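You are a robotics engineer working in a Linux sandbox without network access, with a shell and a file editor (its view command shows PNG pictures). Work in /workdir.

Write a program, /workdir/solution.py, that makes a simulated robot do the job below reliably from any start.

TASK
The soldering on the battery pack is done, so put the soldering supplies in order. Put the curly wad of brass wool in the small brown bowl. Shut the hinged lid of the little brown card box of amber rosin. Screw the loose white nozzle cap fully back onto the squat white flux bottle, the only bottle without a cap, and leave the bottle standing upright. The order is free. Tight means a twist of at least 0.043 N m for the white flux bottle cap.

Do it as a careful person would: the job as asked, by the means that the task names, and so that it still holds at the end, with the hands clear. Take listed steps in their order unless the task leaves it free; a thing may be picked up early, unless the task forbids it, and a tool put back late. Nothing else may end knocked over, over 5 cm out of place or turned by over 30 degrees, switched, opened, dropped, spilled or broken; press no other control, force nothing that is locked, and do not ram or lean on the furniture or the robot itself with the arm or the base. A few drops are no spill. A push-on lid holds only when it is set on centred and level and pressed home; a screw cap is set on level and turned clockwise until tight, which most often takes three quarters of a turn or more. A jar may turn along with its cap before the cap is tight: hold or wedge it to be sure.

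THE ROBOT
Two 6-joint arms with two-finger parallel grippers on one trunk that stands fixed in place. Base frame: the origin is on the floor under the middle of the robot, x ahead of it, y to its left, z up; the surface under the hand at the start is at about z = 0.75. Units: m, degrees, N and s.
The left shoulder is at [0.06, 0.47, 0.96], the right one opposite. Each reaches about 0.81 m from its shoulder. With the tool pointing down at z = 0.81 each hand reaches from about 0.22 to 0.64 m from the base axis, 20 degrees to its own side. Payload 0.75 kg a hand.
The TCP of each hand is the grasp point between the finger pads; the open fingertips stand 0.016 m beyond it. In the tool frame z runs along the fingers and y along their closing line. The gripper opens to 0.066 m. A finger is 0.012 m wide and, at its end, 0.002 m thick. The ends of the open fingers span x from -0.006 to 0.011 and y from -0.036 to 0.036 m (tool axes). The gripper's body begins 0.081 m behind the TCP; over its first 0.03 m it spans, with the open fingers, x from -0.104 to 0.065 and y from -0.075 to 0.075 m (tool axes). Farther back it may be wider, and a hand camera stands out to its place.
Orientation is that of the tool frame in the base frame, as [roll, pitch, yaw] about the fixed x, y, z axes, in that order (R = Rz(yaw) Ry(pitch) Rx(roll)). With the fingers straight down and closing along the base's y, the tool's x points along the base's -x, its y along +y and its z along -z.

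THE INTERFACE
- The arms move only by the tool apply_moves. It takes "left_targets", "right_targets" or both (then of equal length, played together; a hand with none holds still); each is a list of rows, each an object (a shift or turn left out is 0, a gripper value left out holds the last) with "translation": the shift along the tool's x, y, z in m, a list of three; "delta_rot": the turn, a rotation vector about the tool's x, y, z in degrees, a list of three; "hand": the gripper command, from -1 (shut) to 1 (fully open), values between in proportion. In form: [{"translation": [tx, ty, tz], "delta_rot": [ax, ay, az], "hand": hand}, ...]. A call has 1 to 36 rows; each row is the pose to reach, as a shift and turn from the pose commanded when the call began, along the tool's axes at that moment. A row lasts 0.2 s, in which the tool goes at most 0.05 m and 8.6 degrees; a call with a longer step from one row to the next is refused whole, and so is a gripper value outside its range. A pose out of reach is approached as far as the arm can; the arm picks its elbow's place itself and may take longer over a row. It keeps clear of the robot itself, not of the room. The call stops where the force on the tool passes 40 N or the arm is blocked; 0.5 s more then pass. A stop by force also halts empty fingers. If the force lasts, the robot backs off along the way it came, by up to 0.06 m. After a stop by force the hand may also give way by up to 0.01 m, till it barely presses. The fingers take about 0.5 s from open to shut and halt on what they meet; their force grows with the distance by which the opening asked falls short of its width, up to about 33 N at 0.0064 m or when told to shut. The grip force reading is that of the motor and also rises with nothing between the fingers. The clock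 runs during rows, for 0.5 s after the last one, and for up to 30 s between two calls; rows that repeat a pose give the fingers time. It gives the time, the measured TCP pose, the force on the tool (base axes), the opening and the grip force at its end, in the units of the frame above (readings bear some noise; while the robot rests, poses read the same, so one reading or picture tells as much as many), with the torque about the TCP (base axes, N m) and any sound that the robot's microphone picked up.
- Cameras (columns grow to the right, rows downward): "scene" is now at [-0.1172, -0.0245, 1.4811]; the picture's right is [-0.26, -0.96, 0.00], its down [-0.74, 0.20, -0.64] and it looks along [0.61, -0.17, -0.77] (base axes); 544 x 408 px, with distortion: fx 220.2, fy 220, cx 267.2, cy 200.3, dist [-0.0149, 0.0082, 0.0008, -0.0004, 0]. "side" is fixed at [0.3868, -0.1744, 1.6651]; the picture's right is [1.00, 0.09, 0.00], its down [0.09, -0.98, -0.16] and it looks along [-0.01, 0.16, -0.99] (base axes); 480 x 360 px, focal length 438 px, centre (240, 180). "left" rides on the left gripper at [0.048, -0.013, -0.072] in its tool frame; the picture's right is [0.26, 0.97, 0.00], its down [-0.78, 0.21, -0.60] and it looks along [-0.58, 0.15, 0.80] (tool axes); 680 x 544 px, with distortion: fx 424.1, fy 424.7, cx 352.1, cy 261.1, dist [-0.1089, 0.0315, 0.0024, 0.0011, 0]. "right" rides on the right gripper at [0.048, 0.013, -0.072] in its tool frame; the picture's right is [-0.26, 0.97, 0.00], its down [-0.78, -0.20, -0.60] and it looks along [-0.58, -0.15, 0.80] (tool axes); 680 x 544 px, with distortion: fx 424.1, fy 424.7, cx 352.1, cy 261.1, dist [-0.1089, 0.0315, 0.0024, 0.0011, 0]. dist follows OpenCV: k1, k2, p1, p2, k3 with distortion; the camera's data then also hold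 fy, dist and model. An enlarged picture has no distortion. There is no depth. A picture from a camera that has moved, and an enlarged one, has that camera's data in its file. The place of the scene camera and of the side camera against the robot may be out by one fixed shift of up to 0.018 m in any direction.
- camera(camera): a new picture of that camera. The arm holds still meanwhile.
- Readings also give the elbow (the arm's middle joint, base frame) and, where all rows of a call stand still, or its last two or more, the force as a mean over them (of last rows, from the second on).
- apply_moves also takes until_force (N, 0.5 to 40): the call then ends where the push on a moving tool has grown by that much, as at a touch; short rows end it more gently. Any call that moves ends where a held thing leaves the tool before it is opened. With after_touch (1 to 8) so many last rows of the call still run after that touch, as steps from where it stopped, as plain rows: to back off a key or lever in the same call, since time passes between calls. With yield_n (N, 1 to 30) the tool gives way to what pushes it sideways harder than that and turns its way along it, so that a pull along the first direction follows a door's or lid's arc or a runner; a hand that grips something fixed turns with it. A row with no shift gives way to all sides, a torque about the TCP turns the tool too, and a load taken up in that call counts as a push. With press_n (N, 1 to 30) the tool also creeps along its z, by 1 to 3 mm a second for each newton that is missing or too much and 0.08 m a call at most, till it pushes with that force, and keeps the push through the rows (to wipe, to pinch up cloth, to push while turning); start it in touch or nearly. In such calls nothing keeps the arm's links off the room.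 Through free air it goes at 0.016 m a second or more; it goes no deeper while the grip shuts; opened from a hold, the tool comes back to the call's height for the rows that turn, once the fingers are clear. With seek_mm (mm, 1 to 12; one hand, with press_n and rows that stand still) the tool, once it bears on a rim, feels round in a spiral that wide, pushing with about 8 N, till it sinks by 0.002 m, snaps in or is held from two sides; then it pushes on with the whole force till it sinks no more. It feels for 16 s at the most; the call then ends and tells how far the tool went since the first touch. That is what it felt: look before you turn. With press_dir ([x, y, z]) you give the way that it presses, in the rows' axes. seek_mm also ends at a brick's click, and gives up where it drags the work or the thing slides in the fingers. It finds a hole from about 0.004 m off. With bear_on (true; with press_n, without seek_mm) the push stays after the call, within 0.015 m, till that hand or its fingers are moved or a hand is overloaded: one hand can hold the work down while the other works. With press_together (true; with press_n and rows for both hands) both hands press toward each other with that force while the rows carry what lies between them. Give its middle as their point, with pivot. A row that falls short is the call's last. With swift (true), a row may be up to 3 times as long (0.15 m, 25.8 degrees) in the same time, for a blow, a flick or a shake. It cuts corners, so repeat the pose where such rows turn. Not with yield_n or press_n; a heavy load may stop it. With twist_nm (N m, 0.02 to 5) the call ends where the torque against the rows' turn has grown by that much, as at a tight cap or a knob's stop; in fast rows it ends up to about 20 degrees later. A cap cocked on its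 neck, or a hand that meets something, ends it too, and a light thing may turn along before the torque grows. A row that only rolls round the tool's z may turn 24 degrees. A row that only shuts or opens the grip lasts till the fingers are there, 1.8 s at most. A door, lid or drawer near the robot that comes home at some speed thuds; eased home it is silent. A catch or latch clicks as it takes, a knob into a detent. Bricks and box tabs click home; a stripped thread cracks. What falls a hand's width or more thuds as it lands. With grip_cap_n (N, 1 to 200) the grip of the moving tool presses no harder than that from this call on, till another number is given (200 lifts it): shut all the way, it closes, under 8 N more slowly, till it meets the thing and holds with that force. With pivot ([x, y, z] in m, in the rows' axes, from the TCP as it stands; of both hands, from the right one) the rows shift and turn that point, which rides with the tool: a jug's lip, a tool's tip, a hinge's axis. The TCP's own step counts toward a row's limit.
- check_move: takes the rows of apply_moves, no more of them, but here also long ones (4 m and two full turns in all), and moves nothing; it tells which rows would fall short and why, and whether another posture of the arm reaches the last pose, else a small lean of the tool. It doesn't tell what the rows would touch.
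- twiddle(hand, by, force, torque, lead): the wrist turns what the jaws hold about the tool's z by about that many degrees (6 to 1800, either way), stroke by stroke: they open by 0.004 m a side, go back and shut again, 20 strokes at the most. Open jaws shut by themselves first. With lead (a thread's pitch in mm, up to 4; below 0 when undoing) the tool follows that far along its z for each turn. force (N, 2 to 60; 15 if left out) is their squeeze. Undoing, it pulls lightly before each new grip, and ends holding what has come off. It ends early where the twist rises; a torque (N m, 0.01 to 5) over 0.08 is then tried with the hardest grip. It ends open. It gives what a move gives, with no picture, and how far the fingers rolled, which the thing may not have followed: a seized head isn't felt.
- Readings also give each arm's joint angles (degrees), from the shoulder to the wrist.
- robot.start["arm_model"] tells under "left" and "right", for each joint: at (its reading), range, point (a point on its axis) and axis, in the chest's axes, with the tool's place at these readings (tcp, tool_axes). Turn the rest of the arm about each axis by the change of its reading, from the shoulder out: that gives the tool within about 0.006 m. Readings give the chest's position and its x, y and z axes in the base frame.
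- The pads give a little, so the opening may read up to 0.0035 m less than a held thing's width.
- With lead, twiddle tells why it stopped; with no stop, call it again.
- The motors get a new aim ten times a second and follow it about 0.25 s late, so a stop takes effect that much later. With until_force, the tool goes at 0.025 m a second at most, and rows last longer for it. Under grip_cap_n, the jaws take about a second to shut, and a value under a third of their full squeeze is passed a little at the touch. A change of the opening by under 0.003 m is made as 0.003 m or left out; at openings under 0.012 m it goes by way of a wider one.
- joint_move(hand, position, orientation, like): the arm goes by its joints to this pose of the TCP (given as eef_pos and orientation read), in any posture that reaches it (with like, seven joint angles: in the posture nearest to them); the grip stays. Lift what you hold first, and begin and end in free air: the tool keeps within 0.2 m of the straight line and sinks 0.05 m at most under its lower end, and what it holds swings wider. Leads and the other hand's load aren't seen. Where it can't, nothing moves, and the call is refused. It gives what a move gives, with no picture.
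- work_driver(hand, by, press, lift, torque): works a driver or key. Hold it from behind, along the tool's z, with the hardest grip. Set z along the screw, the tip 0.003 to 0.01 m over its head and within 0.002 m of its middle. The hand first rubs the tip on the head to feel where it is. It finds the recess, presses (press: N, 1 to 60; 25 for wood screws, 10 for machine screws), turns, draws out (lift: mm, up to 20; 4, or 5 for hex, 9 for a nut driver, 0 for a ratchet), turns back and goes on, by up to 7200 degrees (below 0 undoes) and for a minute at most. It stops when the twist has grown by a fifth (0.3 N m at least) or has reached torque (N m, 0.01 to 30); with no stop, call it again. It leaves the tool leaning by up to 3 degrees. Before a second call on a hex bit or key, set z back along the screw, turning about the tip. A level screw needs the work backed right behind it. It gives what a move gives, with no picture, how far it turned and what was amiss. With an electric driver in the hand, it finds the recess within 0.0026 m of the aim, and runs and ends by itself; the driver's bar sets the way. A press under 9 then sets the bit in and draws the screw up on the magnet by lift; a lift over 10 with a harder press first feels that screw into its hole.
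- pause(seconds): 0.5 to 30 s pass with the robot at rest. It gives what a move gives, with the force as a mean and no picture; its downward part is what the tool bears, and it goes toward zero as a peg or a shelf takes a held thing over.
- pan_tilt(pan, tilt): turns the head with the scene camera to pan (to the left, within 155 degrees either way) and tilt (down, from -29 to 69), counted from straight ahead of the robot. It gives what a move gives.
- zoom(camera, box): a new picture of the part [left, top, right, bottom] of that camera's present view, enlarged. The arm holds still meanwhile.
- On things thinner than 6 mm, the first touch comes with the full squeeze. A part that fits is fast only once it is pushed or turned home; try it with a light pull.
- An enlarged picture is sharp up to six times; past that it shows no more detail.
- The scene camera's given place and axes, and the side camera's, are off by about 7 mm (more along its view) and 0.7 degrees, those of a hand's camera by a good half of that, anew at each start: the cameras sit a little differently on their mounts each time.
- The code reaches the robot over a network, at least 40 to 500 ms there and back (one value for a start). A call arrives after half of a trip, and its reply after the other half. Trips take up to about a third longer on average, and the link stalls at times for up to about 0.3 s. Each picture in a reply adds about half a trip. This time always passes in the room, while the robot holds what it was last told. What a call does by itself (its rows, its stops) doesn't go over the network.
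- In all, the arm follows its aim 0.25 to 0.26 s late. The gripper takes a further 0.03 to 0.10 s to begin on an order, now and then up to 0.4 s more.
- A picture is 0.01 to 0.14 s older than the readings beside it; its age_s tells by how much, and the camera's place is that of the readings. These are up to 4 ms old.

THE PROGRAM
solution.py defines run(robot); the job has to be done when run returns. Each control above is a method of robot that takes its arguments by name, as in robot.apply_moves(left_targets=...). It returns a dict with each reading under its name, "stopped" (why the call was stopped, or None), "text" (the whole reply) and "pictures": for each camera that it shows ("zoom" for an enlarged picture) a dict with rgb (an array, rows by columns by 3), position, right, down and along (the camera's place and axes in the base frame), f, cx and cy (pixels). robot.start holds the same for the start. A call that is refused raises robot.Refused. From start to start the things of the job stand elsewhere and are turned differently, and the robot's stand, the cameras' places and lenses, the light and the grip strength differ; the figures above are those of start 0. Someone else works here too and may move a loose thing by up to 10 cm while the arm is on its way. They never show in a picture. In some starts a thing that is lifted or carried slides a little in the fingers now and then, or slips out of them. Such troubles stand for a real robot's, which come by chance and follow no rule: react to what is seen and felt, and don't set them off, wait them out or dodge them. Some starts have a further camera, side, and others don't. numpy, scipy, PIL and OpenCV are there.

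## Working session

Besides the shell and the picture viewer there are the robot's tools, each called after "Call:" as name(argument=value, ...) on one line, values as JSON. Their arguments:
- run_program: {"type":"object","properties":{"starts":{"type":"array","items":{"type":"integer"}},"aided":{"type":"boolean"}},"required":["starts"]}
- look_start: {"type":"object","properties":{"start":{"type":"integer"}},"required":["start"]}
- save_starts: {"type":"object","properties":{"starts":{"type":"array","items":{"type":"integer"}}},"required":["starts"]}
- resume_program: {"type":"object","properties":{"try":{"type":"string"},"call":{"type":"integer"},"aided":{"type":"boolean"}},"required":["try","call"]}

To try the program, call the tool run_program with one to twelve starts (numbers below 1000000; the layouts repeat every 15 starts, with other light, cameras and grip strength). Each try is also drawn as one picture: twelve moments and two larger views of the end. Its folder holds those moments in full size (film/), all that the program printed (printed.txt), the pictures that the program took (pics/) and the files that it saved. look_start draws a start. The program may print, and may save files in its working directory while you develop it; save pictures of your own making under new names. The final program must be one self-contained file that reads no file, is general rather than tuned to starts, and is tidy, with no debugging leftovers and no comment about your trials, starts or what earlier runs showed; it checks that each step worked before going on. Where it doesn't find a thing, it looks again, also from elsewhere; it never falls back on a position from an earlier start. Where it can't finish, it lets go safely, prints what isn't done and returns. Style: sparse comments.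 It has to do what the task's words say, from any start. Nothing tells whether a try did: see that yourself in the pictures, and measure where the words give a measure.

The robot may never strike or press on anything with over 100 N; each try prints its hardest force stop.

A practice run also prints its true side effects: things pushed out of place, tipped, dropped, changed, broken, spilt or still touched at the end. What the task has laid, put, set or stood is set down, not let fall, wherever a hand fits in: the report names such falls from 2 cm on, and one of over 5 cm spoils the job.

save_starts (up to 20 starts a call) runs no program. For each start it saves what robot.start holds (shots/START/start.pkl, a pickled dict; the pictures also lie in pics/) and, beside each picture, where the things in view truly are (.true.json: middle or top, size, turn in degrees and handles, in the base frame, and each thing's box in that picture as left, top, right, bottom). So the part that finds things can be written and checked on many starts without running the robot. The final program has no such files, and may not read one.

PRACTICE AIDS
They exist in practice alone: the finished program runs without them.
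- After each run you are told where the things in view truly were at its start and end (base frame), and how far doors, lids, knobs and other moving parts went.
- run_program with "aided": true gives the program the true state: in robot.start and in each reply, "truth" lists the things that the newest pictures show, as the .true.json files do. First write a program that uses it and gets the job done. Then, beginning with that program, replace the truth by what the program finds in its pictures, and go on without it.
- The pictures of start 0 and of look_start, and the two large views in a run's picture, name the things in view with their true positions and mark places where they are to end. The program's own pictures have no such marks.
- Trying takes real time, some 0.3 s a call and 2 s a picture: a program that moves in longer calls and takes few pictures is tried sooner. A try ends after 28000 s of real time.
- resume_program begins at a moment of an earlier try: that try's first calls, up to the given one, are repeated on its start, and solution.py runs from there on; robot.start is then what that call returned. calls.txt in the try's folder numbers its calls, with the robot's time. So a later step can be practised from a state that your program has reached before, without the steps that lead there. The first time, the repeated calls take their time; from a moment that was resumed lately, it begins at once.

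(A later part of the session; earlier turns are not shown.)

```bash
cd /workdir; cat src/c_find.py; cat dev/stress.py
```

```text
def spot_body(view, profile, centre, radius, R):
    """The likeliest place for a turned body in each cell near centre, with its contrast."""
    size = profile[:, 0].max()
    step, cell = size / 4, 0.04
    fine, found = grid(cell / 2, step).reshape(-1, 3), []
    for c in centre + grid(radius, cell).reshape(-1, 3):
        if norm(c - centre) > radius + cell / 2 or not view.sees(view.project(c + fine + size * Z)).any():
            continue
        P, N = outline(profile, c, R, view.p, size / 3.5)
        inner, outer = (view.project(P + side * 0.7 * step * N + fine[:, None]) for side in (-1, 1))
        a, b = view.pick(view.white, inner), view.pick(view.white, outer)
        seen = view.sees(inner) & view.sees(outer)
        step_down = np.clip((a - b) / (0.4 * a + 15), -0.5, 1) * np.clip((a - 50) / 50, 0, 1)
        score = (step_down * seen).sum(1) / np.maximum(seen.sum(1), 0.6 * len(P) + 1)
        found.append((score.max(), c + fine[score.argmax()]))
    return found


def rest_height(profile, axis):
    """How high the middle of its foot is when a turned body with this axis touches the bench."""
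    return (profile @ (norm(axis[:2]), -axis[2])).max()


def find_body(view, profile, centre, radius, axes, sigma, least=0.7):
    """The best fit near centre of a turned body whose axis is near one of those given."""
    places = []
    for axis in axes:
        c, R = level(centre, TABLE + rest_height(profile, axis)), align(Z, axis)
        places += [(score, p, R) for score, p in spot_body(view, profile, c, radius, R) if score > 0.25]
    fits = [fit_body(view, profile, p, R, sigma, np.clip(profile[1, 0] / 3 / view.pixel(p), 4, 25))
            for _, p, R in sorted(places, key=lambda f: -f[0])[:4 + len(axes) // 2]]
    return max((f for f in fits if f.score > least), key=lambda f: f.score, default=None)


def find_standing(view, profile, centre, radius, loose):
    sigma = np.r_[0.02, 0.02, loose * MM, loose * 0.6 * DEG, loose * 0.6 * DEG, 0.01]
    fit = find_body(view, profile, centre, radius, [Z], sigma, 0.6 if radius < 0.05 else 0.7)
    if fit or view.p[2] > TABLE + profile[-1, 1] + 0.02:
        return fit
    # From so low the thing shows against the light wall, and may be the darker of the two.
    fit = max((fit_body(view, profile, centre, np.eye(3), sigma, reach, either=reach) for reach in (25, 45)),
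              key=lambda f: f.score)
    return fit if fit.score > 0.65 else None


def find_fallen_cap(view, centre, radius, axis=None, least=0.9):
    """The cap on its side, level or resting on its nozzle; with its axis known, a weaker match will do."""
    sigma = [0.02, 0.02, 2 * MM, 0.05, 0.05, 0.3]
    if axis is not None:
        return find_body(view, CAP, centre, radius, [axis], sigma)
    axes = [unit(heading(a * DEG) - np.tan(dip) * Z) for dip, a in product((0, DIP), range(0, 360, 24))]
    return find_body(view, CAP, centre, radius, axes, sigma, least)


def lid_point(opening, along, clear=0.0):
    """A point at a distance from the hinge and clear of the lid's outer face, in the box's frame."""
    c, s = np.cos(opening), np.sin(opening)
    return np.array([BOX[0] - along * c + clear * s, 0, BOX[2] + along * s + clear * c])


def patches(mask, trim):
    count, labels = cv2.connectedComponents(cv2.morphologyEx(
        mask.astype(np.uint8), cv2.MORPH_OPEN, cv2.getStructuringElement(cv2.MORPH_ELLIPSE, (trim, trim))))
    return [labels == k for k in range(1, count)]


def tint(view, p):
    """For each pixel, how much redder it is than the bench around p."""
    r, g, _ = cv2.split(view.rgb + 1)
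    return r / g / np.median(view.pick(r / g, view.project(p + grid(0.07, 0.005))))


def lid_shown(view, box):
    """The card-brown area that shows where the raised lid of the box would be."""
    def cover(*section):
        return view.cover(np.array([a + side * BOX[1] * Y for a in section for side in (-1, 1)]) @ box.R.T + box.p)

    lid = cover(lid_point(0, 0), lid_point(115 * DEG, 2 * BOX[0]))
    body = cover(*((BOX + 2 * MM) * (x, 0, z) for x in (-1, 1) for z in (0, 1)))
    return (tint(view, box.p)[lid & view.clear > body] > 1.04).sum() * view.pixel(box.p) ** 2


def find_open_box(view, centre, radius):
    """An amber rectangle of the rosin's size with a lid along one side, which becomes its +x side."""
    P, rgb, seen = view.from_above(centre, radius + 0.03, TABLE + BOX[2] - MM)
    r, g, b = cv2.split(blur(rgb, 1))
    found = []
    for deep, pale in ((70, 25), (50, 12), (100, 50), (130, 90)):
        amber = (r - b > deep) & (g > 0.45 * r) & (g < r + 3) | (r > 235) & (r - b > pale)
        for patch in patches(amber & seen & (r > 0.8 * cv2.dilate(r * amber, np.ones((21, 21)))), 9):
            middle, sides, degrees = cv2.minAreaRect(P[patch][:, :2].astype(np.float32))
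            misfit = abs(np.sort(sides) - ROSIN).max()
            if misfit < 0.009 and patch.sum() * MM ** 2 > 0.8 * np.prod(sides):
                yaw = degrees + 90 * (sides[0] > sides[1])
                boxes = [Fit(level(middle, TABLE), turn((yaw + flip) * DEG * Z)) for flip in (0, 180)]
                lids = [lid_shown(view, box) for box in boxes]
                dbg('rosin', deep, np.sort(sides) / MM, np.array(lids) / MM ** 2)
                if np.ptp(lids) > 170 * MM ** 2:
                    found.append((misfit, boxes[np.argmax(lids)]))
    return min(found, key=lambda f: f[0], default=(0, None))[1]


def label_shown(view, box):
    """Whether the white label on the outside of the lid covers the box."""
    top = view.project(box.p + (grid(0.7, 0.1) + Z) * BOX @ box.R.T)
    r, _, b = np.median(view.pick(view.rgb, top), (0, 1))
    bench = np.median(view.pick(view.white, view.project(box.p + grid(0.045, 0.003))))
    dbg('label', float(b / r), float(min(r, b) / bench))
    return b > 0.62 * r and min(r, b) > 1.6 * bench


def brassiness(rgb, seen):
    """How yellow each cell is, and how much it is both yellow and finely curled."""
    grey, soft = rgb.mean(2), blur(rgb, 1.5)
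    curl = blur(np.minimum(abs(grey - cv2.medianBlur(grey, 5)) / (blur(grey, 3) + 10), 0.3), 2.5)
    yellow = (soft[..., 1] - soft[..., 2] - 0.5 * abs(soft[..., 0] - 1.1 * soft[..., 1])) / (soft.mean(2) + 10)
    yellow = (yellow - np.median(yellow[seen])) * seen
    return yellow, np.sqrt(curl * np.clip(yellow, 0, 0.17))


def find_bowl(view, centre, radius):
    """The middle of a ring of the bowl's size that is red-brown within and not without."""
    P, rgb, seen = view.from_above(centre, radius + 0.06, TABLE + 0.027)
    if not seen.any():
        return None
    r, g, b = cv2.split(blur(rgb, 1))
    red = (r - g) / (r + g + 20)
    brown = np.clip((red - np.percentile(red[seen], 30)) / 0.1, 0, 1) * (red < 0.36) * (g - b < 1.1 * (r - g))
    seen &= (brown > 0.5) | (blur(brassiness(rgb, seen)[1], 2) < 0.09)
    distance = norm(grid(0.055, MM))
    shares = []
    for near, far in ((0.036, 0.045), (0.046, 0.055)):
        ring = (distance > near) & (distance < far)
        total, shown = (cv2.filter2D(a.astype(np.float32), -1, ring / ring.sum()) for a in (brown * seen, seen))
        shares.append(total / np.maximum(shown, 0.35 if radius < 0.05 else 0.6))
    score = (shares[0] - shares[1]) * (norm(P - level(centre, TABLE + 0.027)) < radius)
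    dbg('bowl', float(score.max()), P.reshape(-1, 3)[score.argmax()])
    return level(P.reshape(-1, 3)[score.argmax()], TABLE) if score.max() > 0.45 else None


def unlike_wool(P, patch):
    """How unevenly the patch's edge follows the outline of the wool, either side up."""
    middle, axes = P[patch][:, :2].mean(0), np.linalg.eigh(np.cov(P[patch][:, :2].T))[1][:, ::-1]
    edge = (P[patch > cv2.erode(patch.astype(np.uint8), None)][:, None, :2] - middle) @ axes
    discs = np.linspace(WOOL[:-1], WOOL[1:], 5).reshape(-1, 3)
    return min((norm(edge * flip - discs[:, :2]) - discs[:, 2]).min(1).std() for flip in product((1, -1), repeat=2))


def find_wool(view, centre, radius, z):
    """The points that the wool covers."""
    P, rgb, seen = view.from_above(centre, radius + 0.045, z)
    if not seen.any():
        return None
    yellow, brass = brassiness(rgb, seen)
    masks = [brass > max(share * blur(brass, 5).max(), 0.03) for share in (0.62, 0.72, 0.82)]
    masks += [yellow > least for least in (0.08, 0.11, 0.14, 0.17, 0.2)]
    rim = cv2.dilate(1 - seen.astype(np.uint8), np.ones((5, 5)), borderValue=1) > 0
    best, points = 0.045, None
    for patch in (patch for mask in masks for patch in patches(mask, 7)):
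        if 850 < patch.sum() < 2900 and (patch & rim).sum() < 25:
            score = np.percentile(brass[patch], 80) - 20 * unlike_wool(P, patch)
            if score > best:
                best, points = score, P[patch]
    dbg('wool', float(best * 10))
    return points


def free_room(view, centre, radius):
    """Places on the table, and how far each is from anything that lies there."""
    P, rgb, seen = view.from_above(centre, radius, TABLE)
    plain = blur(np.log(cv2.medianBlur(rgb.astype(np.uint8), 7) + 15.0), 1.5)
    slope = np.hypot(*np.gradient(plain, axis=(0, 1))).max(2)
    return P, cv2.distanceTransform((seen & (slope < 0.06)).astype(np.uint8), cv2.DIST_L2, 5) * MM
# replay the sightings of aided runs under picture perturbations
import os
os.environ['OMP_NUM_THREADS']=os.environ['OPENBLAS_NUM_THREADS']='1'
exec(open('dev/lib.py').read())
import re,multiprocessing as mp,collections
cv2.setNumThreads(1);T=lambda n:None
def G(*g):return lambda im,rg:(im+14)*np.array(g)-14
PERT={'none':G(1,1,1),'raw':G(1,1,1),'cyanraw':G(.82,1,1.1),'cyan':G(.78,1,1.12),'warm':G(1.2,1,.85),'green':G(.9,1.1,.9),'dark':G(.65,.65,.65),'bright':G(1.4,1.4,1.4),
 'noise':lambda im,rg:im+rg.normal(0,4,im.shape),'blur':lambda im,rg:cv2.GaussianBlur(im,(0,0),1.3),'haze':lambda im,rg:im*.85+25,'pale':lambda im,rg:im*.7+.3*im.mean(2,keepdims=True),'vivid':lambda im,rg:im*1.3-.3*im.mean(2,keepdims=True)}
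NAMES=os.environ.get('N','bowl wool box').split()
def one(a):
    d,key=a;L=pickle.load(open(d+'/log.pkl','rb'));V=pickle.load(open(d+'/views.pkl','rb'));rg=np.random.default_rng(0);out=[]
    def pic(i):
        p=dict(L[i][2]['pictures']['right']);p['rgb']=np.clip(PERT[key](p['rgb'].astype(np.float32),rg)+.5,0,255).astype(np.uint8);return p
    gain=np.ones(3) if 'raw' in key else white_balance(View(pic(sorted(V)[1])))
    def view(i):
        v=View(pic(i),gain);v.p,v.R=V[i][4]
        for h in finger_hulls(V[i][2]):v.hide(h)
        v.p,v.R=V[i][:2];return v
    j=Job.__new__(Job);j.at={};j.box=None;ref={};box=None
    for l in open(d+'/dbg.txt'):
        m=re.match(r'\[(\d+)\] sight ([a-z ]+) ([\d.]+) \[([^\]]*)\] \[([^\]]*)\]',l)
        if m and m[2] in NAMES:
            i,n,r=int(m[1]),m[2],float(m[3]);p=np.array(m[4].split(),float)*MM;c=p-level(np.array(m[5].split(),float)*MM)
            j.at=dict(ref);v=view(i)
            if n in PROFILE:f=find_standing(v,PROFILE[n],c,r,2);ok=bool(f);j.at[n]=f and f.p
            else:ok=j.sight(n,v,r,c)
            e=norm((j.at[n]-p)[:2]) if ok else 0;ref[n]=p
            if n=='box':
                box=Fit(p,np.eye(3))
                if ok and j.box.R[0,0]<.9:e=1
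            out.append((n+str(r),'ok' if ok and e<.006 else 'OFF' if ok else 'miss',d[5:]+':'+str(i)+':%.0f'%(e/MM)))
        m=re.match(r'\[(\d+)\] SHUT',l)
        if m and 'box' in NAMES:
            v=view(int(m[1]));out.append(('shut','ok' if label_shown(v,box) and not find_open_box(v,box.p,.1) else 'miss',d[5:]+':'+m[1]))
    return out
if __name__=='__main__':
  ds=sorted(glob.glob('runs/028*')+glob.glob('runs/030*'))
  with mp.Pool(2) as P:
    for key in sys.argv[1:]:
        res=sum(P.map(one,[(d,key) for d in ds],1),[]);c=collections.Counter(r[:2] for r in res)
        print(key,' '.join(f"{k}:{c[k,'ok']}/{c[k,'miss']}/{c[k,'OFF']}" for k in sorted({r[0] for r in res})),flush=True)
        if os.environ.get('V'):print([r for r in res if r[1]!='ok'])
```

```bash
cd /workdir; cat src/a_core.py src/b_arm.py
```

```text
"""Tidy the soldering supplies: wool into the bowl, rosin box shut, flux bottle capped."""
from contextlib import suppress
from dataclasses import dataclass
from itertools import product

import cv2
import numpy as np
from scipy.spatial.transform import Rotation

MM = 1e-3
DEG = np.pi / 180
TABLE = 0.75
X, Y, Z = np.eye(3)
JAW = 0.066
TIP = 0.016
TIGHT = 0.043
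TOE = 14.0  # the offset of the sRGB curve; a colour cast scales the values counted from there
WALL = np.array([1.0, 1.0, 0.93])  # the hue of the off-white wall

# Turned bodies as (radius, height) profiles.
BOTTLE = np.array([(21, 0), (24.6, 3.5), (24.7, 45.4), (19.4, 53.8), (8.1, 57.3), (8.1, 70)]) * MM
CAP = np.array([(10.62, 0), (10.62, 12.8), (4.8, 12.8), (1.55, 35.8)]) * MM
NECK, SEATED, HOME = 0.07, 0.063, 0.059  # heights of the cap's rim on the bottle
DIP = 21.5 * DEG  # the slope of a fallen cap that rests on its nozzle
# Half the rosin box across and along its hinge, and its height.
BOX = np.array([13.6, 23.4, 14.3]) * MM
ROSIN = np.array([24, 43]) * MM
# The wool from above as a chain of discs (x, y, radius), along and across its length.
WOOL = np.array([(-37.5, 0.5, 4.5), (-33.5, -6, 7.5), (-21, -3, 7), (-10, 4, 9.5), (4.5, 6.5, 11.5),
                 (18.5, 1, 12.5), (24.5, -8, 10.5)]) * MM


class Trouble(Exception):
    """A step did not work out."""


def unit(v):
    v = np.asarray(v, float)
    return v / np.maximum(np.linalg.norm(v, axis=-1, keepdims=True), 1e-12)


def norm(v):
    return np.linalg.norm(v, axis=-1)


def turn(v):
    return cv2.Rodrigues(np.asarray(v, float))[0]


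def turn_of(R):
    return Rotation.from_matrix(R).as_rotvec()


def angle(a, b):
    return np.arccos(np.clip(unit(a) @ unit(b), -1, 1))


def align(a, b):
    """The least rotation that takes direction a to b."""
    return turn(unit(np.cross(a, b) + 1e-9 * Y) * angle(a, b))


def heading(a):
    return np.array([np.cos(a), np.sin(a), 0.0])


def level(p, z=0.0):
    return np.array([p[0], p[1], z])


def sample(img, uv):
    return cv2.remap(img, uv.astype(np.float32), None, cv2.INTER_LINEAR, borderMode=cv2.BORDER_REPLICATE)


def blur(img, sigma):
    return cv2.GaussianBlur(img, (0, 0), sigma)


def grid(half, step):
    k = np.arange(-round(half / step), round(half / step) + 1) * step
    return np.stack(np.meshgrid(k, k, [0]), -1)[:, :, 0]


def capped(rim):
    return np.vstack([BOTTLE[:-1], (BOTTLE[-1, 0], rim), CAP + (0, rim)])


class View:
    """A picture with its camera; R holds the camera's right, down and along as columns."""

    def __init__(self, pic, gain=np.ones(3)):
        rgb = (pic["rgb"] + TOE) * gain - TOE
        rgb = np.where(pic["rgb"] > 250, rgb.max(2, keepdims=True), rgb)  # burnt-out highlights stay white
        self.rgb = blur(rgb.clip(0, 255).astype(np.float32), 0.7)
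        self.white = self.rgb.min(2)
        self.clear = np.ones(self.white.shape, np.uint8)
        self.p = np.array(pic["position"], float)
        self.R = Rotation.from_matrix(np.array([pic["right"], pic["down"], pic["along"]]).T).as_matrix()
        self.K = np.array([[pic["f"], 0, pic["cx"]], [0, pic.get("fy", pic["f"]), pic["cy"]], [0, 0, 1.0]])
        self.dist = np.array(pic.get("dist", np.zeros(5)), float)

    def project(self, P):
        q = (np.asarray(P) - self.p) @ self.R
        z = np.maximum(q[..., 2], 1e-4)
        x, y = q[..., 0] / z, q[..., 1] / z
        k1, k2, p1, p2 = self.dist[:4]
        r2 = np.minimum(x * x + y * y, 2)
        g = 1 + k1 * r2 + k2 * r2 * r2 + np.clip(2 * p1 * y + 2 * p2 * x, -0.02, 0.02)
        return np.stack([(x * g + p2 * r2) * self.K[0, 0] + self.K[0, 2],
                         (y * g + p1 * r2) * self.K[1, 1] + self.K[1, 2]], -1)

    def pixel(self, P):
        """The size of one pixel at P."""
        return norm(P - self.p) / self.K[0, 0]

    def pick(self, img, uv):
        h, w = self.white.shape
        return img[np.clip(uv[..., 1] + 0.5, 0, h - 1).astype(int), np.clip(uv[..., 0] + 0.5, 0, w - 1).astype(int)]

    def from_above(self, centre, radius, z):
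        """The plane at height z in 1 mm cells: their places, colours and whether they are seen."""
        P = grid(radius, MM) + level(centre, z)
        uv = self.project(P)
        return P, sample(self.rgb, uv), self.sees(uv)

    def cover(self, P):
        """The pixels behind the convex hull of some points."""
        hull = cv2.convexHull(np.round(self.project(P)).astype(np.int32))
        return cv2.fillConvexPoly(np.zeros_like(self.clear), hull, 1)

    def hide(self, P):
        self.clear &= 1 - cv2.dilate(self.cover(P), np.ones((7, 7), np.uint8))

    def sees(self, uv):
        h, w = self.white.shape
        return (uv > 2).all(-1) & (uv < (w - 3, h - 3)).all(-1) & (self.pick(self.clear, uv) > 0)


def misses(profile, eye, rays):
    """Which rays from the eye pass a turned body by, in the body's frame."""
    slope = rays[:, :2] / np.where(abs(rays[:, 2:]) < 1e-6, 1e-6, rays[:, 2:])
    free = np.ones(len(rays), bool)
    for (r0, z0), (r1, z1) in zip(profile, profile[1:]):
        if z1 > z0:
            a, b, dr = eye[:2] + slope * (z0 - eye[2]), slope * (z1 - z0), r1 - r0
            nearest = np.clip((r0 * dr - (a * b).sum(1)) / np.maximum((b * b).sum(1) - dr * dr, 1e-14), 0, 1)
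            free &= (norm(a) > r0) & (norm(a + b) > r1) & (norm(a + b * nearest[:, None]) > r0 + dr * nearest)
    return free


def outline(profile, p, R, eye, step):
    """Points and outward normals of a turned body's silhouette."""
    e = (eye - p) @ R
    facing = np.arctan2(e[1], e[0])
    P, T = [], []
    for r, z in profile:
        a = facing + np.linspace(0, 2 * np.pi, max(8, int(2 * np.pi * r / step)), endpoint=False)
        P.append(np.c_[r * np.cos(a), r * np.sin(a), z + 0 * a])
        T.append(np.c_[-np.sin(a), np.cos(a), 0 * a])
    for (r0, z0), (r1, z1) in zip(profile, profile[1:]):
        k = (r0 + (r1 - r0) * (e[2] - z0) / max(z1 - z0, 1e-9)) / max(norm(e[:2]), 1e-9)
        if abs(k) < 1:
            for a in (facing + np.arccos(k), facing - np.arccos(k)):
                A, B = r0 * heading(a) + z0 * Z, r1 * heading(a) + z1 * Z
                n = max(1, int(norm(np.cross(B - A, unit(A - e))) / step))
                P.append(A + (np.arange(n)[:, None] + 0.5) / n * (B - A))
                T.append(np.tile(B - A, (n, 1)))
    P = np.vstack(P)
    N = unit(np.cross(np.vstack(T), P - e))
    ahead, behind = misses(profile, e, P + 5e-5 * N - e), misses(profile, e, P - 5e-5 * N - e)
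    N[behind] *= -1
    return P[ahead ^ behind] @ R.T + p, N[ahead ^ behind] @ R.T


def find_edges(view, img, P, N, reach, contrast, either):
    """How many pixels out along N the image steps down (or either way), and where it does so clearly."""
    uv = view.project(P)
    n = unit(view.project(P + 1e-4 * N) - uv)
    s = np.arange(-reach - 3, reach + 3.01, 0.5)
    line = uv[:, None] + s[:, None] * n[:, None]
    val, seen = sample(img, line), view.sees(line)
    drop = np.atleast_3d(val[:, :-4] - val[:, 4:])
    drop = (abs(drop) if either else drop).max(2) * seen[:, :-4] * seen[:, 4:]
    s, i, near = s[2:-2], np.arange(len(P)), np.arange(-3, 4)
    k = np.argmax((drop * np.exp(-0.5 * (s / reach) ** 2))[:, 3:-3], 1) + 3
    peak = drop[i, k]
    w = np.maximum(drop[i[:, None], k[:, None] + near] - 0.4 * peak[:, None], 0) + 1e-9
    return s[k] + 0.5 * (w @ near) / w.sum(1), peak > contrast


@dataclass
class Fit:
    p: np.ndarray
    R: np.ndarray
    support: float = 0.0
    shown: float = 0.0
    cov: np.ndarray = None

    @property
    def axis(self):
        return self.R[:, 2]

    @property
    def score(self):
        return self.support * min(1, self.shown / 0.5)


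def fit_edges(model, p0, R0, sigma, reach, axes=np.eye(3), either=0, rough=0.0, contrast=9):
    """Fit a pose so that the edges which model(p, R) lists lie on those of the pictures.

    sigma is the expected error of the first guess: shifts along, then turns about, the given axes.
    Edges are bright inside; once the search is no wider than either, dark ones count as well.
    rough is how far the model itself may be off.
    """
    S = np.kron(np.eye(2), axes) / np.asarray(sigma)
    prior = S @ S.T
    p, R = np.array(p0, float), R0
    for r in np.round(np.r_[np.geomspace(reach, 2.5, 6), 2.5]):
        J, off, found, seen = [], [], [], []
        for view, img, P, N in model(p, R):
            o, ok = find_edges(view, img, P, N, r, contrast, r <= either)
            uv = view.project(P)
            gain = norm(view.project(P + 1e-4 * N) - uv) / 1e-4
            J.append(np.c_[N, np.cross(P - p, N)] * gain[:, None])
            off.append(o)
            found.append(ok)
            seen.append(view.sees(uv))
        J, off, found, seen = map(np.concatenate, (J, off, found, seen))
        x, d = np.r_[p - p0, turn_of(R @ R0.T)], np.zeros(6)
        for spread in (r / 2, r / 3, r / 4, r / 5):
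            w = found / (1 + ((off - J @ d) / spread) ** 2) / (r / 3) ** 2
            info = J.T @ (J * w[:, None]) + prior
            d = np.linalg.solve(info, J.T @ (w * off) - prior @ x)
        p, R = p + d[:3], turn(d[3:]) @ R
    good = found & seen & (abs(off - J @ d) < np.maximum(0.8, rough * norm(J[:, :3])))
    return Fit(p, R, good.sum() / max(seen.sum(), 1), seen.mean(), np.linalg.inv(info))


def fit_body(view, profile, p, R, sigma, reach=8, axes=np.eye(3), either=3):
    step = max(0.5 * MM, 2 * view.pixel(p))
    return fit_edges(lambda a, B: [(view, view.white, *outline(profile, a, B, view.p, step))],
                     p, R, sigma, reach, axes, either, 0.015 * profile[:, 0].max())


class Arm:
    """One arm, steered in joint space to make up for its friction and its joints' offsets."""

    # A joint rests while its aim is within DRAG of its angle plus SAG; it lands within SCATTER.
    SAG = np.array([0, -1.65, -0.4, 0, -0.1, 0]) * DEG
    DRAG = np.array([0.17, 1.27, 0.58, 0.2, 0.33, 0.2]) * DEG
    STIFFNESS = np.array([40, 178, 170, 50, 25, 10])
    SCATTER = np.array([0.05, 0.15, 0.2, 0.15, 0.2, 0.15]) * DEG

    def __init__(self, robot, side):
        self.robot, self.side = robot, side
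        self.mirror = 1 if side == "right" else -1
        start = robot.start
        model = start["arm_model"][side]
        self.used = [i for i, a in enumerate(model["axis"]) if any(a)]
        self.zero = np.radians(model["at"])[self.used]
        self.limits = np.radians(model["range"])[self.used]
        self.points = np.array(model["point"])[self.used] + start["chest position"]
        self.axes = unit(np.array(model["axis"])[self.used])
        self.shoulder = self.points[1]
        self.home = self.read_pose(start)
        self.offset = np.zeros(7)  # six joints, then the height of the stand
        self.mount = None
        self.gain = np.ones(3)
        self.read(start)
        shift = np.c_[self.forward(self.q)[2][:3], np.zeros(3)] / (4 * MM)
        self.doubt = np.linalg.inv(np.diag(np.r_[np.r_[2, 1.5, 2, 4, 3, 4] * DEG, 3 * MM] ** -2) + shift.T @ shift)
        self.aim = self.q.copy()
        self.adrift = True
        self.taught = False

    def read_pose(self, reply):
        return (np.array(reply[self.side + "_eef_pos"]),
                Rotation.from_euler("xyz", reply[self.side + "_orientation"], degrees=True).as_matrix())

    def read(self, reply):
        self.reply = reply
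        self.width = reply[self.side + "_grip_width"]
        q = np.radians(reply[self.side + "_joint angles"])[self.used]
        p, R = self.read_pose(reply)
        a, B, J = self.forward(q)
        w = np.r_[[5.0] * 3, [1.0] * 3]
        J, e = J * w[:, None], np.r_[p - a, turn_of(R @ B.T)] * w
        self.q = q + np.linalg.solve(J.T @ J + 0.01 * np.eye(6), J.T @ e)

    def forward(self, q):
        R, t, axes, points = np.eye(3), np.zeros(3), [], []
        for a, c, d in zip(self.axes, self.points, q - self.zero):
            axes.append(R @ a)
            points.append(R @ c + t)
            R = R @ turn(a * d)
            t = points[-1] - R @ c
        p = R @ self.home[0] + t
        return p, R @ self.home[1], np.vstack([np.cross(axes, p - np.array(points)).T, np.array(axes).T])

    def pose(self, q=None):
        p, R, _ = self.forward((self.q if q is None else q) + self.offset[:6])
        return p + self.offset[6] * Z, R

    def solve(self, p, R, q=None):
        """The joint readings at which the tool truly has this pose, or None."""
        q = (self.q if q is None else q) + self.offset[:6]
        for _ in range(25):
            a, B, J = self.forward(q)
            e = np.r_[p - self.offset[6] * Z - a, turn_of(R @ B.T)]
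            if abs(e).max() < 2e-5:
                return q - self.offset[:6]
            d = np.linalg.solve(J.T @ J + 1e-5 * np.eye(6), J.T @ e)
            q = q + d / max(1, abs(d).max() / 0.4)
        return None

    def posture(self, p, R):
        """Like solve, but from afar: elbow up, wrist bent forward."""
        u = self.outward(p - 0.2 * R[:, 2])
        q = np.r_[self.mirror * np.arctan2(u[1], u[0]), np.radians([35, 80, 0, 50, 0])]
        B = self.pose(q)[1]
        q[5] = self.mirror * turn_of(B.T @ align(R[:, 2], B[:, 2]) @ R)[2]
        q = self.solve(p, R, q)
        if q is not None and q[4] + self.offset[4] < 0:
            q = self.solve(p, R, q + (0, 0, 0, np.pi, -2 * (q[4] + self.offset[4]), np.pi))
        if q is None:
            raise Trouble("a pose is out of reach")
        return (q + np.pi) % (2 * np.pi) - np.pi

    def reach(self, P):
        return norm((P - self.shoulder)[..., :2])

    def outward(self, p):
        return unit(level(p - self.shoulder))

    def facing(self, p, tilt=0, swing=0, roll=0):
        """Fingers down over p, leaning outward by tilt degrees, the camera on the near side at no roll."""
        u = turn(swing * DEG * Z) @ self.outward(p)
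        side = np.cross(Z, u)
        return turn(-tilt * DEG * side) @ np.column_stack([-u, side, -Z]) @ turn(roll * DEG * Z)

    def play(self, aims, width=None, **options):
        """Send joint aims as rows of tool poses."""
        steps, last = [], self.aim
        for q in aims:
            (a, A), (b, B) = self.forward(last)[:2], self.forward(q)[:2]
            n = int(max(norm(b - a) / 0.04, max(norm(turn_of(B @ A.T)), *abs(q - last)) / (8 * DEG))) + 1
            steps += [last + (q - last) * k / n for k in range(1, n + 1)]
            last = q
        for i in range(0, len(steps), 21):
            a, A, _ = self.forward(self.aim)
            rows = []
            for q in steps[i:i + 21]:
                b, B, _ = self.forward(q)
                rows.append({"translation": ((b - a) @ A).tolist(), "delta_rot": (turn_of(A.T @ B) / DEG).tolist()})
                if width is not None:
                    rows[-1]["hand"] = float(np.clip(2 * width / JAW - 1, -1, 1))
            reply = self.robot.apply_moves(**{self.side + "_targets": rows}, **options)
            self.read(reply)
            self.aim = q
            if reply["stopped"] or "out of reach" in reply["text"]:
                self.aim, self.adrift = self.q.copy(), True
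                return reply["stopped"] or "out of reach"
        return None

    def lead(self, step):
        return self.SAG + self.DRAG * np.tanh(step / (0.05 * DEG))

    def bearing(self, force):
        """The leads with which the tool presses down with that force."""
        return self.lead(np.eye(6)[1]) - self.forward(self.q)[2][2] * force / self.STIFFNESS

    def track(self, path, **options):
        """Follow a joint path, each aim leading its joint by what friction asks."""
        return self.play(path + self.lead(np.diff([self.q, *path], axis=0)), **options)

    def line(self, poses, step, q=None):
        q = self.q if q is None else q
        (a, A), path = self.pose(q), []
        for b, B in poses:
            spin = turn_of(B @ A.T)
            n = int(max(norm(b - a), norm(spin) * 0.15) / step) + 1
            for k in range(1, n + 1):
                q = self.solve(a + (b - a) * k / n, turn(spin * k / n) @ A, q)
                if q is None:
                    raise Trouble("the way is out of reach")
                path.append(q)
            a, A = b, B
        return path

    def settle(self, p, R, tolerance=1.0 * MM, tries=8):
        """Nudge as few joints as will do until the fingertips are where this pose has them."""
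        weight = np.r_[1, 1, 0.4, np.r_[0.3, 0.3, 0.1] * MM / DEG]
        extra = np.zeros(6)
        for _ in range(tries):
            a, A = self.pose()
            miss = np.r_[p + TIP * R[:, 2] - a - TIP * A[:, 2], turn_of(R @ A.T)] * weight
            if norm(miss) < tolerance:
                return
            J = self.forward(self.q + self.offset[:6])[2]
            J[:3] += np.cross(J[3:].T, TIP * A[:, 2]).T
            J *= weight[:, None]
            options = []
            for used in list(product((0, 1), repeat=6))[1:]:
                step = np.linalg.lstsq(J * used, miss, rcond=None)[0]
                options.append((norm(miss - J @ step) ** 2 + 0.5 * ((J * used * self.SCATTER) ** 2).sum(), step))
            step = min(options, key=lambda o: o[0])[1]
            goal, moving = self.q + step, abs(step) > 1e-6
            self.play([goal + self.lead(step) + extra])
            extra += 0.4 * moving * np.clip(goal - self.q, -0.3 * DEG, 0.3 * DEG)

    def jump(self, q):
        """Go to a posture through free air; this also pins down the aim that rows count from."""
        p, R, _ = self.forward(q)
        like = np.zeros(7)
        like[self.used] = q / DEG
        reply = self.robot.joint_move(hand=self.side, position=p.tolist(), like=like.tolist(),
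                                      orientation=Rotation.from_matrix(R).as_euler("xyz", degrees=True).tolist())
        self.read(reply)
        self.adrift = bool(reply["stopped"])
        self.aim = self.q.copy() if self.adrift else q

    def grip(self, width, force=200):
        self.play([self.q + self.SAG])
        self.play([self.aim], width=width, grip_cap_n=force)

    def look(self):
        view = View(self.robot.camera(camera=self.side)["pictures"][self.side], self.gain)
        if self.mount:
            view.p, view.R = self.mount
            for hull in finger_hulls(self.width):
                view.hide(hull)
            self.place(view)
        return view

    def place(self, view):
        p, R = self.pose()
        view.p, view.R = p + R @ self.mount[0], R @ self.mount[1]

    def find_mount(self):
        """Find the camera's place from the fingers' outline at two openings, and its colour cast from the wall."""
        shots = []
        for width in (0.036, JAW):
            self.grip(width)
            view = self.look()
            shots.append((view, self.width))
        p, R = self.read_pose(self.reply)
        eye, axes = (view.p - p) @ R, R.T @ view.R
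        for view, _ in shots:
            view.p, view.R = eye, axes

        def model(a, B):
            return [(v, -v.white, *finger_edges(w, a, B, eye)) for v, w in shots]

        fit = fit_edges(model, np.zeros(3), np.eye(3), [5 * MM] * 3 + [0.1 * DEG] * 3, 60)
        fit = fit_edges(model, fit.p, fit.R, [5 * MM] * 3 + [0.5 * DEG] * 3, 12)
        dbg('mount', self.side, fit.score, fit.p / MM, turn_of(fit.R) / DEG)
        if fit.score > 0.7:
            self.mount = ((eye - fit.p) @ fit.R, fit.R.T @ axes)
            self.gain = white_balance(view)

    def learn(self, fit):
        """Correct the joint offsets so that a thing standing on the table comes out upright on it."""
        p, _, J = self.forward(self.q + self.offset[:6])
        H = np.c_[np.vstack([J[2] + np.cross(J[3:].T, fit.p - p)[:, 2], J[3], J[4]]), X]
        miss = np.r_[TABLE - fit.p[2], np.cross(fit.axis, Z)[:2]]
        noise = fit.cov[2:5, 2:5] + np.diag([0.6 * MM, 0.2 * DEG, 0.2 * DEG]) ** 2
        self.doubt += np.diag(np.r_[0, 0.03, 0.05, 0.1, 0.1, 0.1, 0.02] * DEG) ** 2
        gain = self.doubt @ H.T @ np.linalg.inv(H @ self.doubt @ H.T + noise)
        self.offset += gain @ miss
        self.doubt -= gain @ H @ self.doubt
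        self.taught = True


def white_balance(view):
    gain = WALL / (np.median(view.rgb[view.white >= np.median(view.white)], 0) + TOE)
    return gain / gain.mean()


def finger_edges(width, p, R, eye):
    """Points and outward normals on the straight edges that outline both fingers."""
    edges = [((-2.2, 0.2, 14.2), (-18.7, 4.8, -30.8), -X, 30),
             ((0.1, 0, 16), (6.6, 0, 16), -Y, 8),
             ((8.5, 2.6, 14.7), (12.9, 12.3, -7.4), X + Z, 30)]
    P, N = [], []
    for flip in ((1, 1, 1), (1, -1, 1)):
        for a, b, out, count in edges:
            a, b = (R @ ((np.array(c) * MM + width / 2 * Y) * flip) + p for c in (a, b))
            n = unit(np.cross(b - a, a - eye))
            P.append(np.linspace(a, b, count))
            N.append(np.tile(n * np.sign(n @ R @ (out * flip)), (count, 1)))
    return np.vstack(P), np.vstack(N)


def hand_points(width, mirror):
    """Points over the outside of the fingers, then over the camera and the gripper's body."""
    edges = [((-2, 0, 16), (-20, 5, -34)), ((8, 0, 16), (19, 5, -34)), ((-2, 2.2, 16), (-18, 24, -34)),
             ((8, 2.2, 16), (19, 24, -34)), ((3, 2.2, 16), (0, 24, -34)), ((-18, 39, -35), (20, 39, -35))]
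    finger = np.vstack([np.linspace(a, b, 8) for a, b in edges]) * MM + width / 2 * Y
    body = [*product((30, 48, 65), (-5, 13, 31), (-58, -85)), *product((-20, 20), range(-75, 76, 25), (-81,)),
            *product(range(-114, -30, 20), (-26, 0, 26), (-90,))]
    return np.vstack([finger, finger * (1, -1, 1)]), np.array(body) * (1, mirror, 1) * MM


def finger_hulls(width):
    blade = [(-1.7, 0, 16), (8.4, 0, 16), (8.4, 2.2, 16), (-24.4, 6.2, -46), (18.6, 24, -34), (-18.4, 24, -34),
             (-32.4, 8.5, -68), (23.6, 8, -50), (1.6, 24, -60)]
    root = [(x, y, z) for x in (-18.4, 20.1) for y, z in ((20, -30), (32, -31), (39, -37), (40, -50), (20, -55))]
    return [(np.array(part) * MM + width / 2 * Y) * flip for part in (blade, root)
            for flip in ((1, 1, 1), (1, -1, 1))]
```

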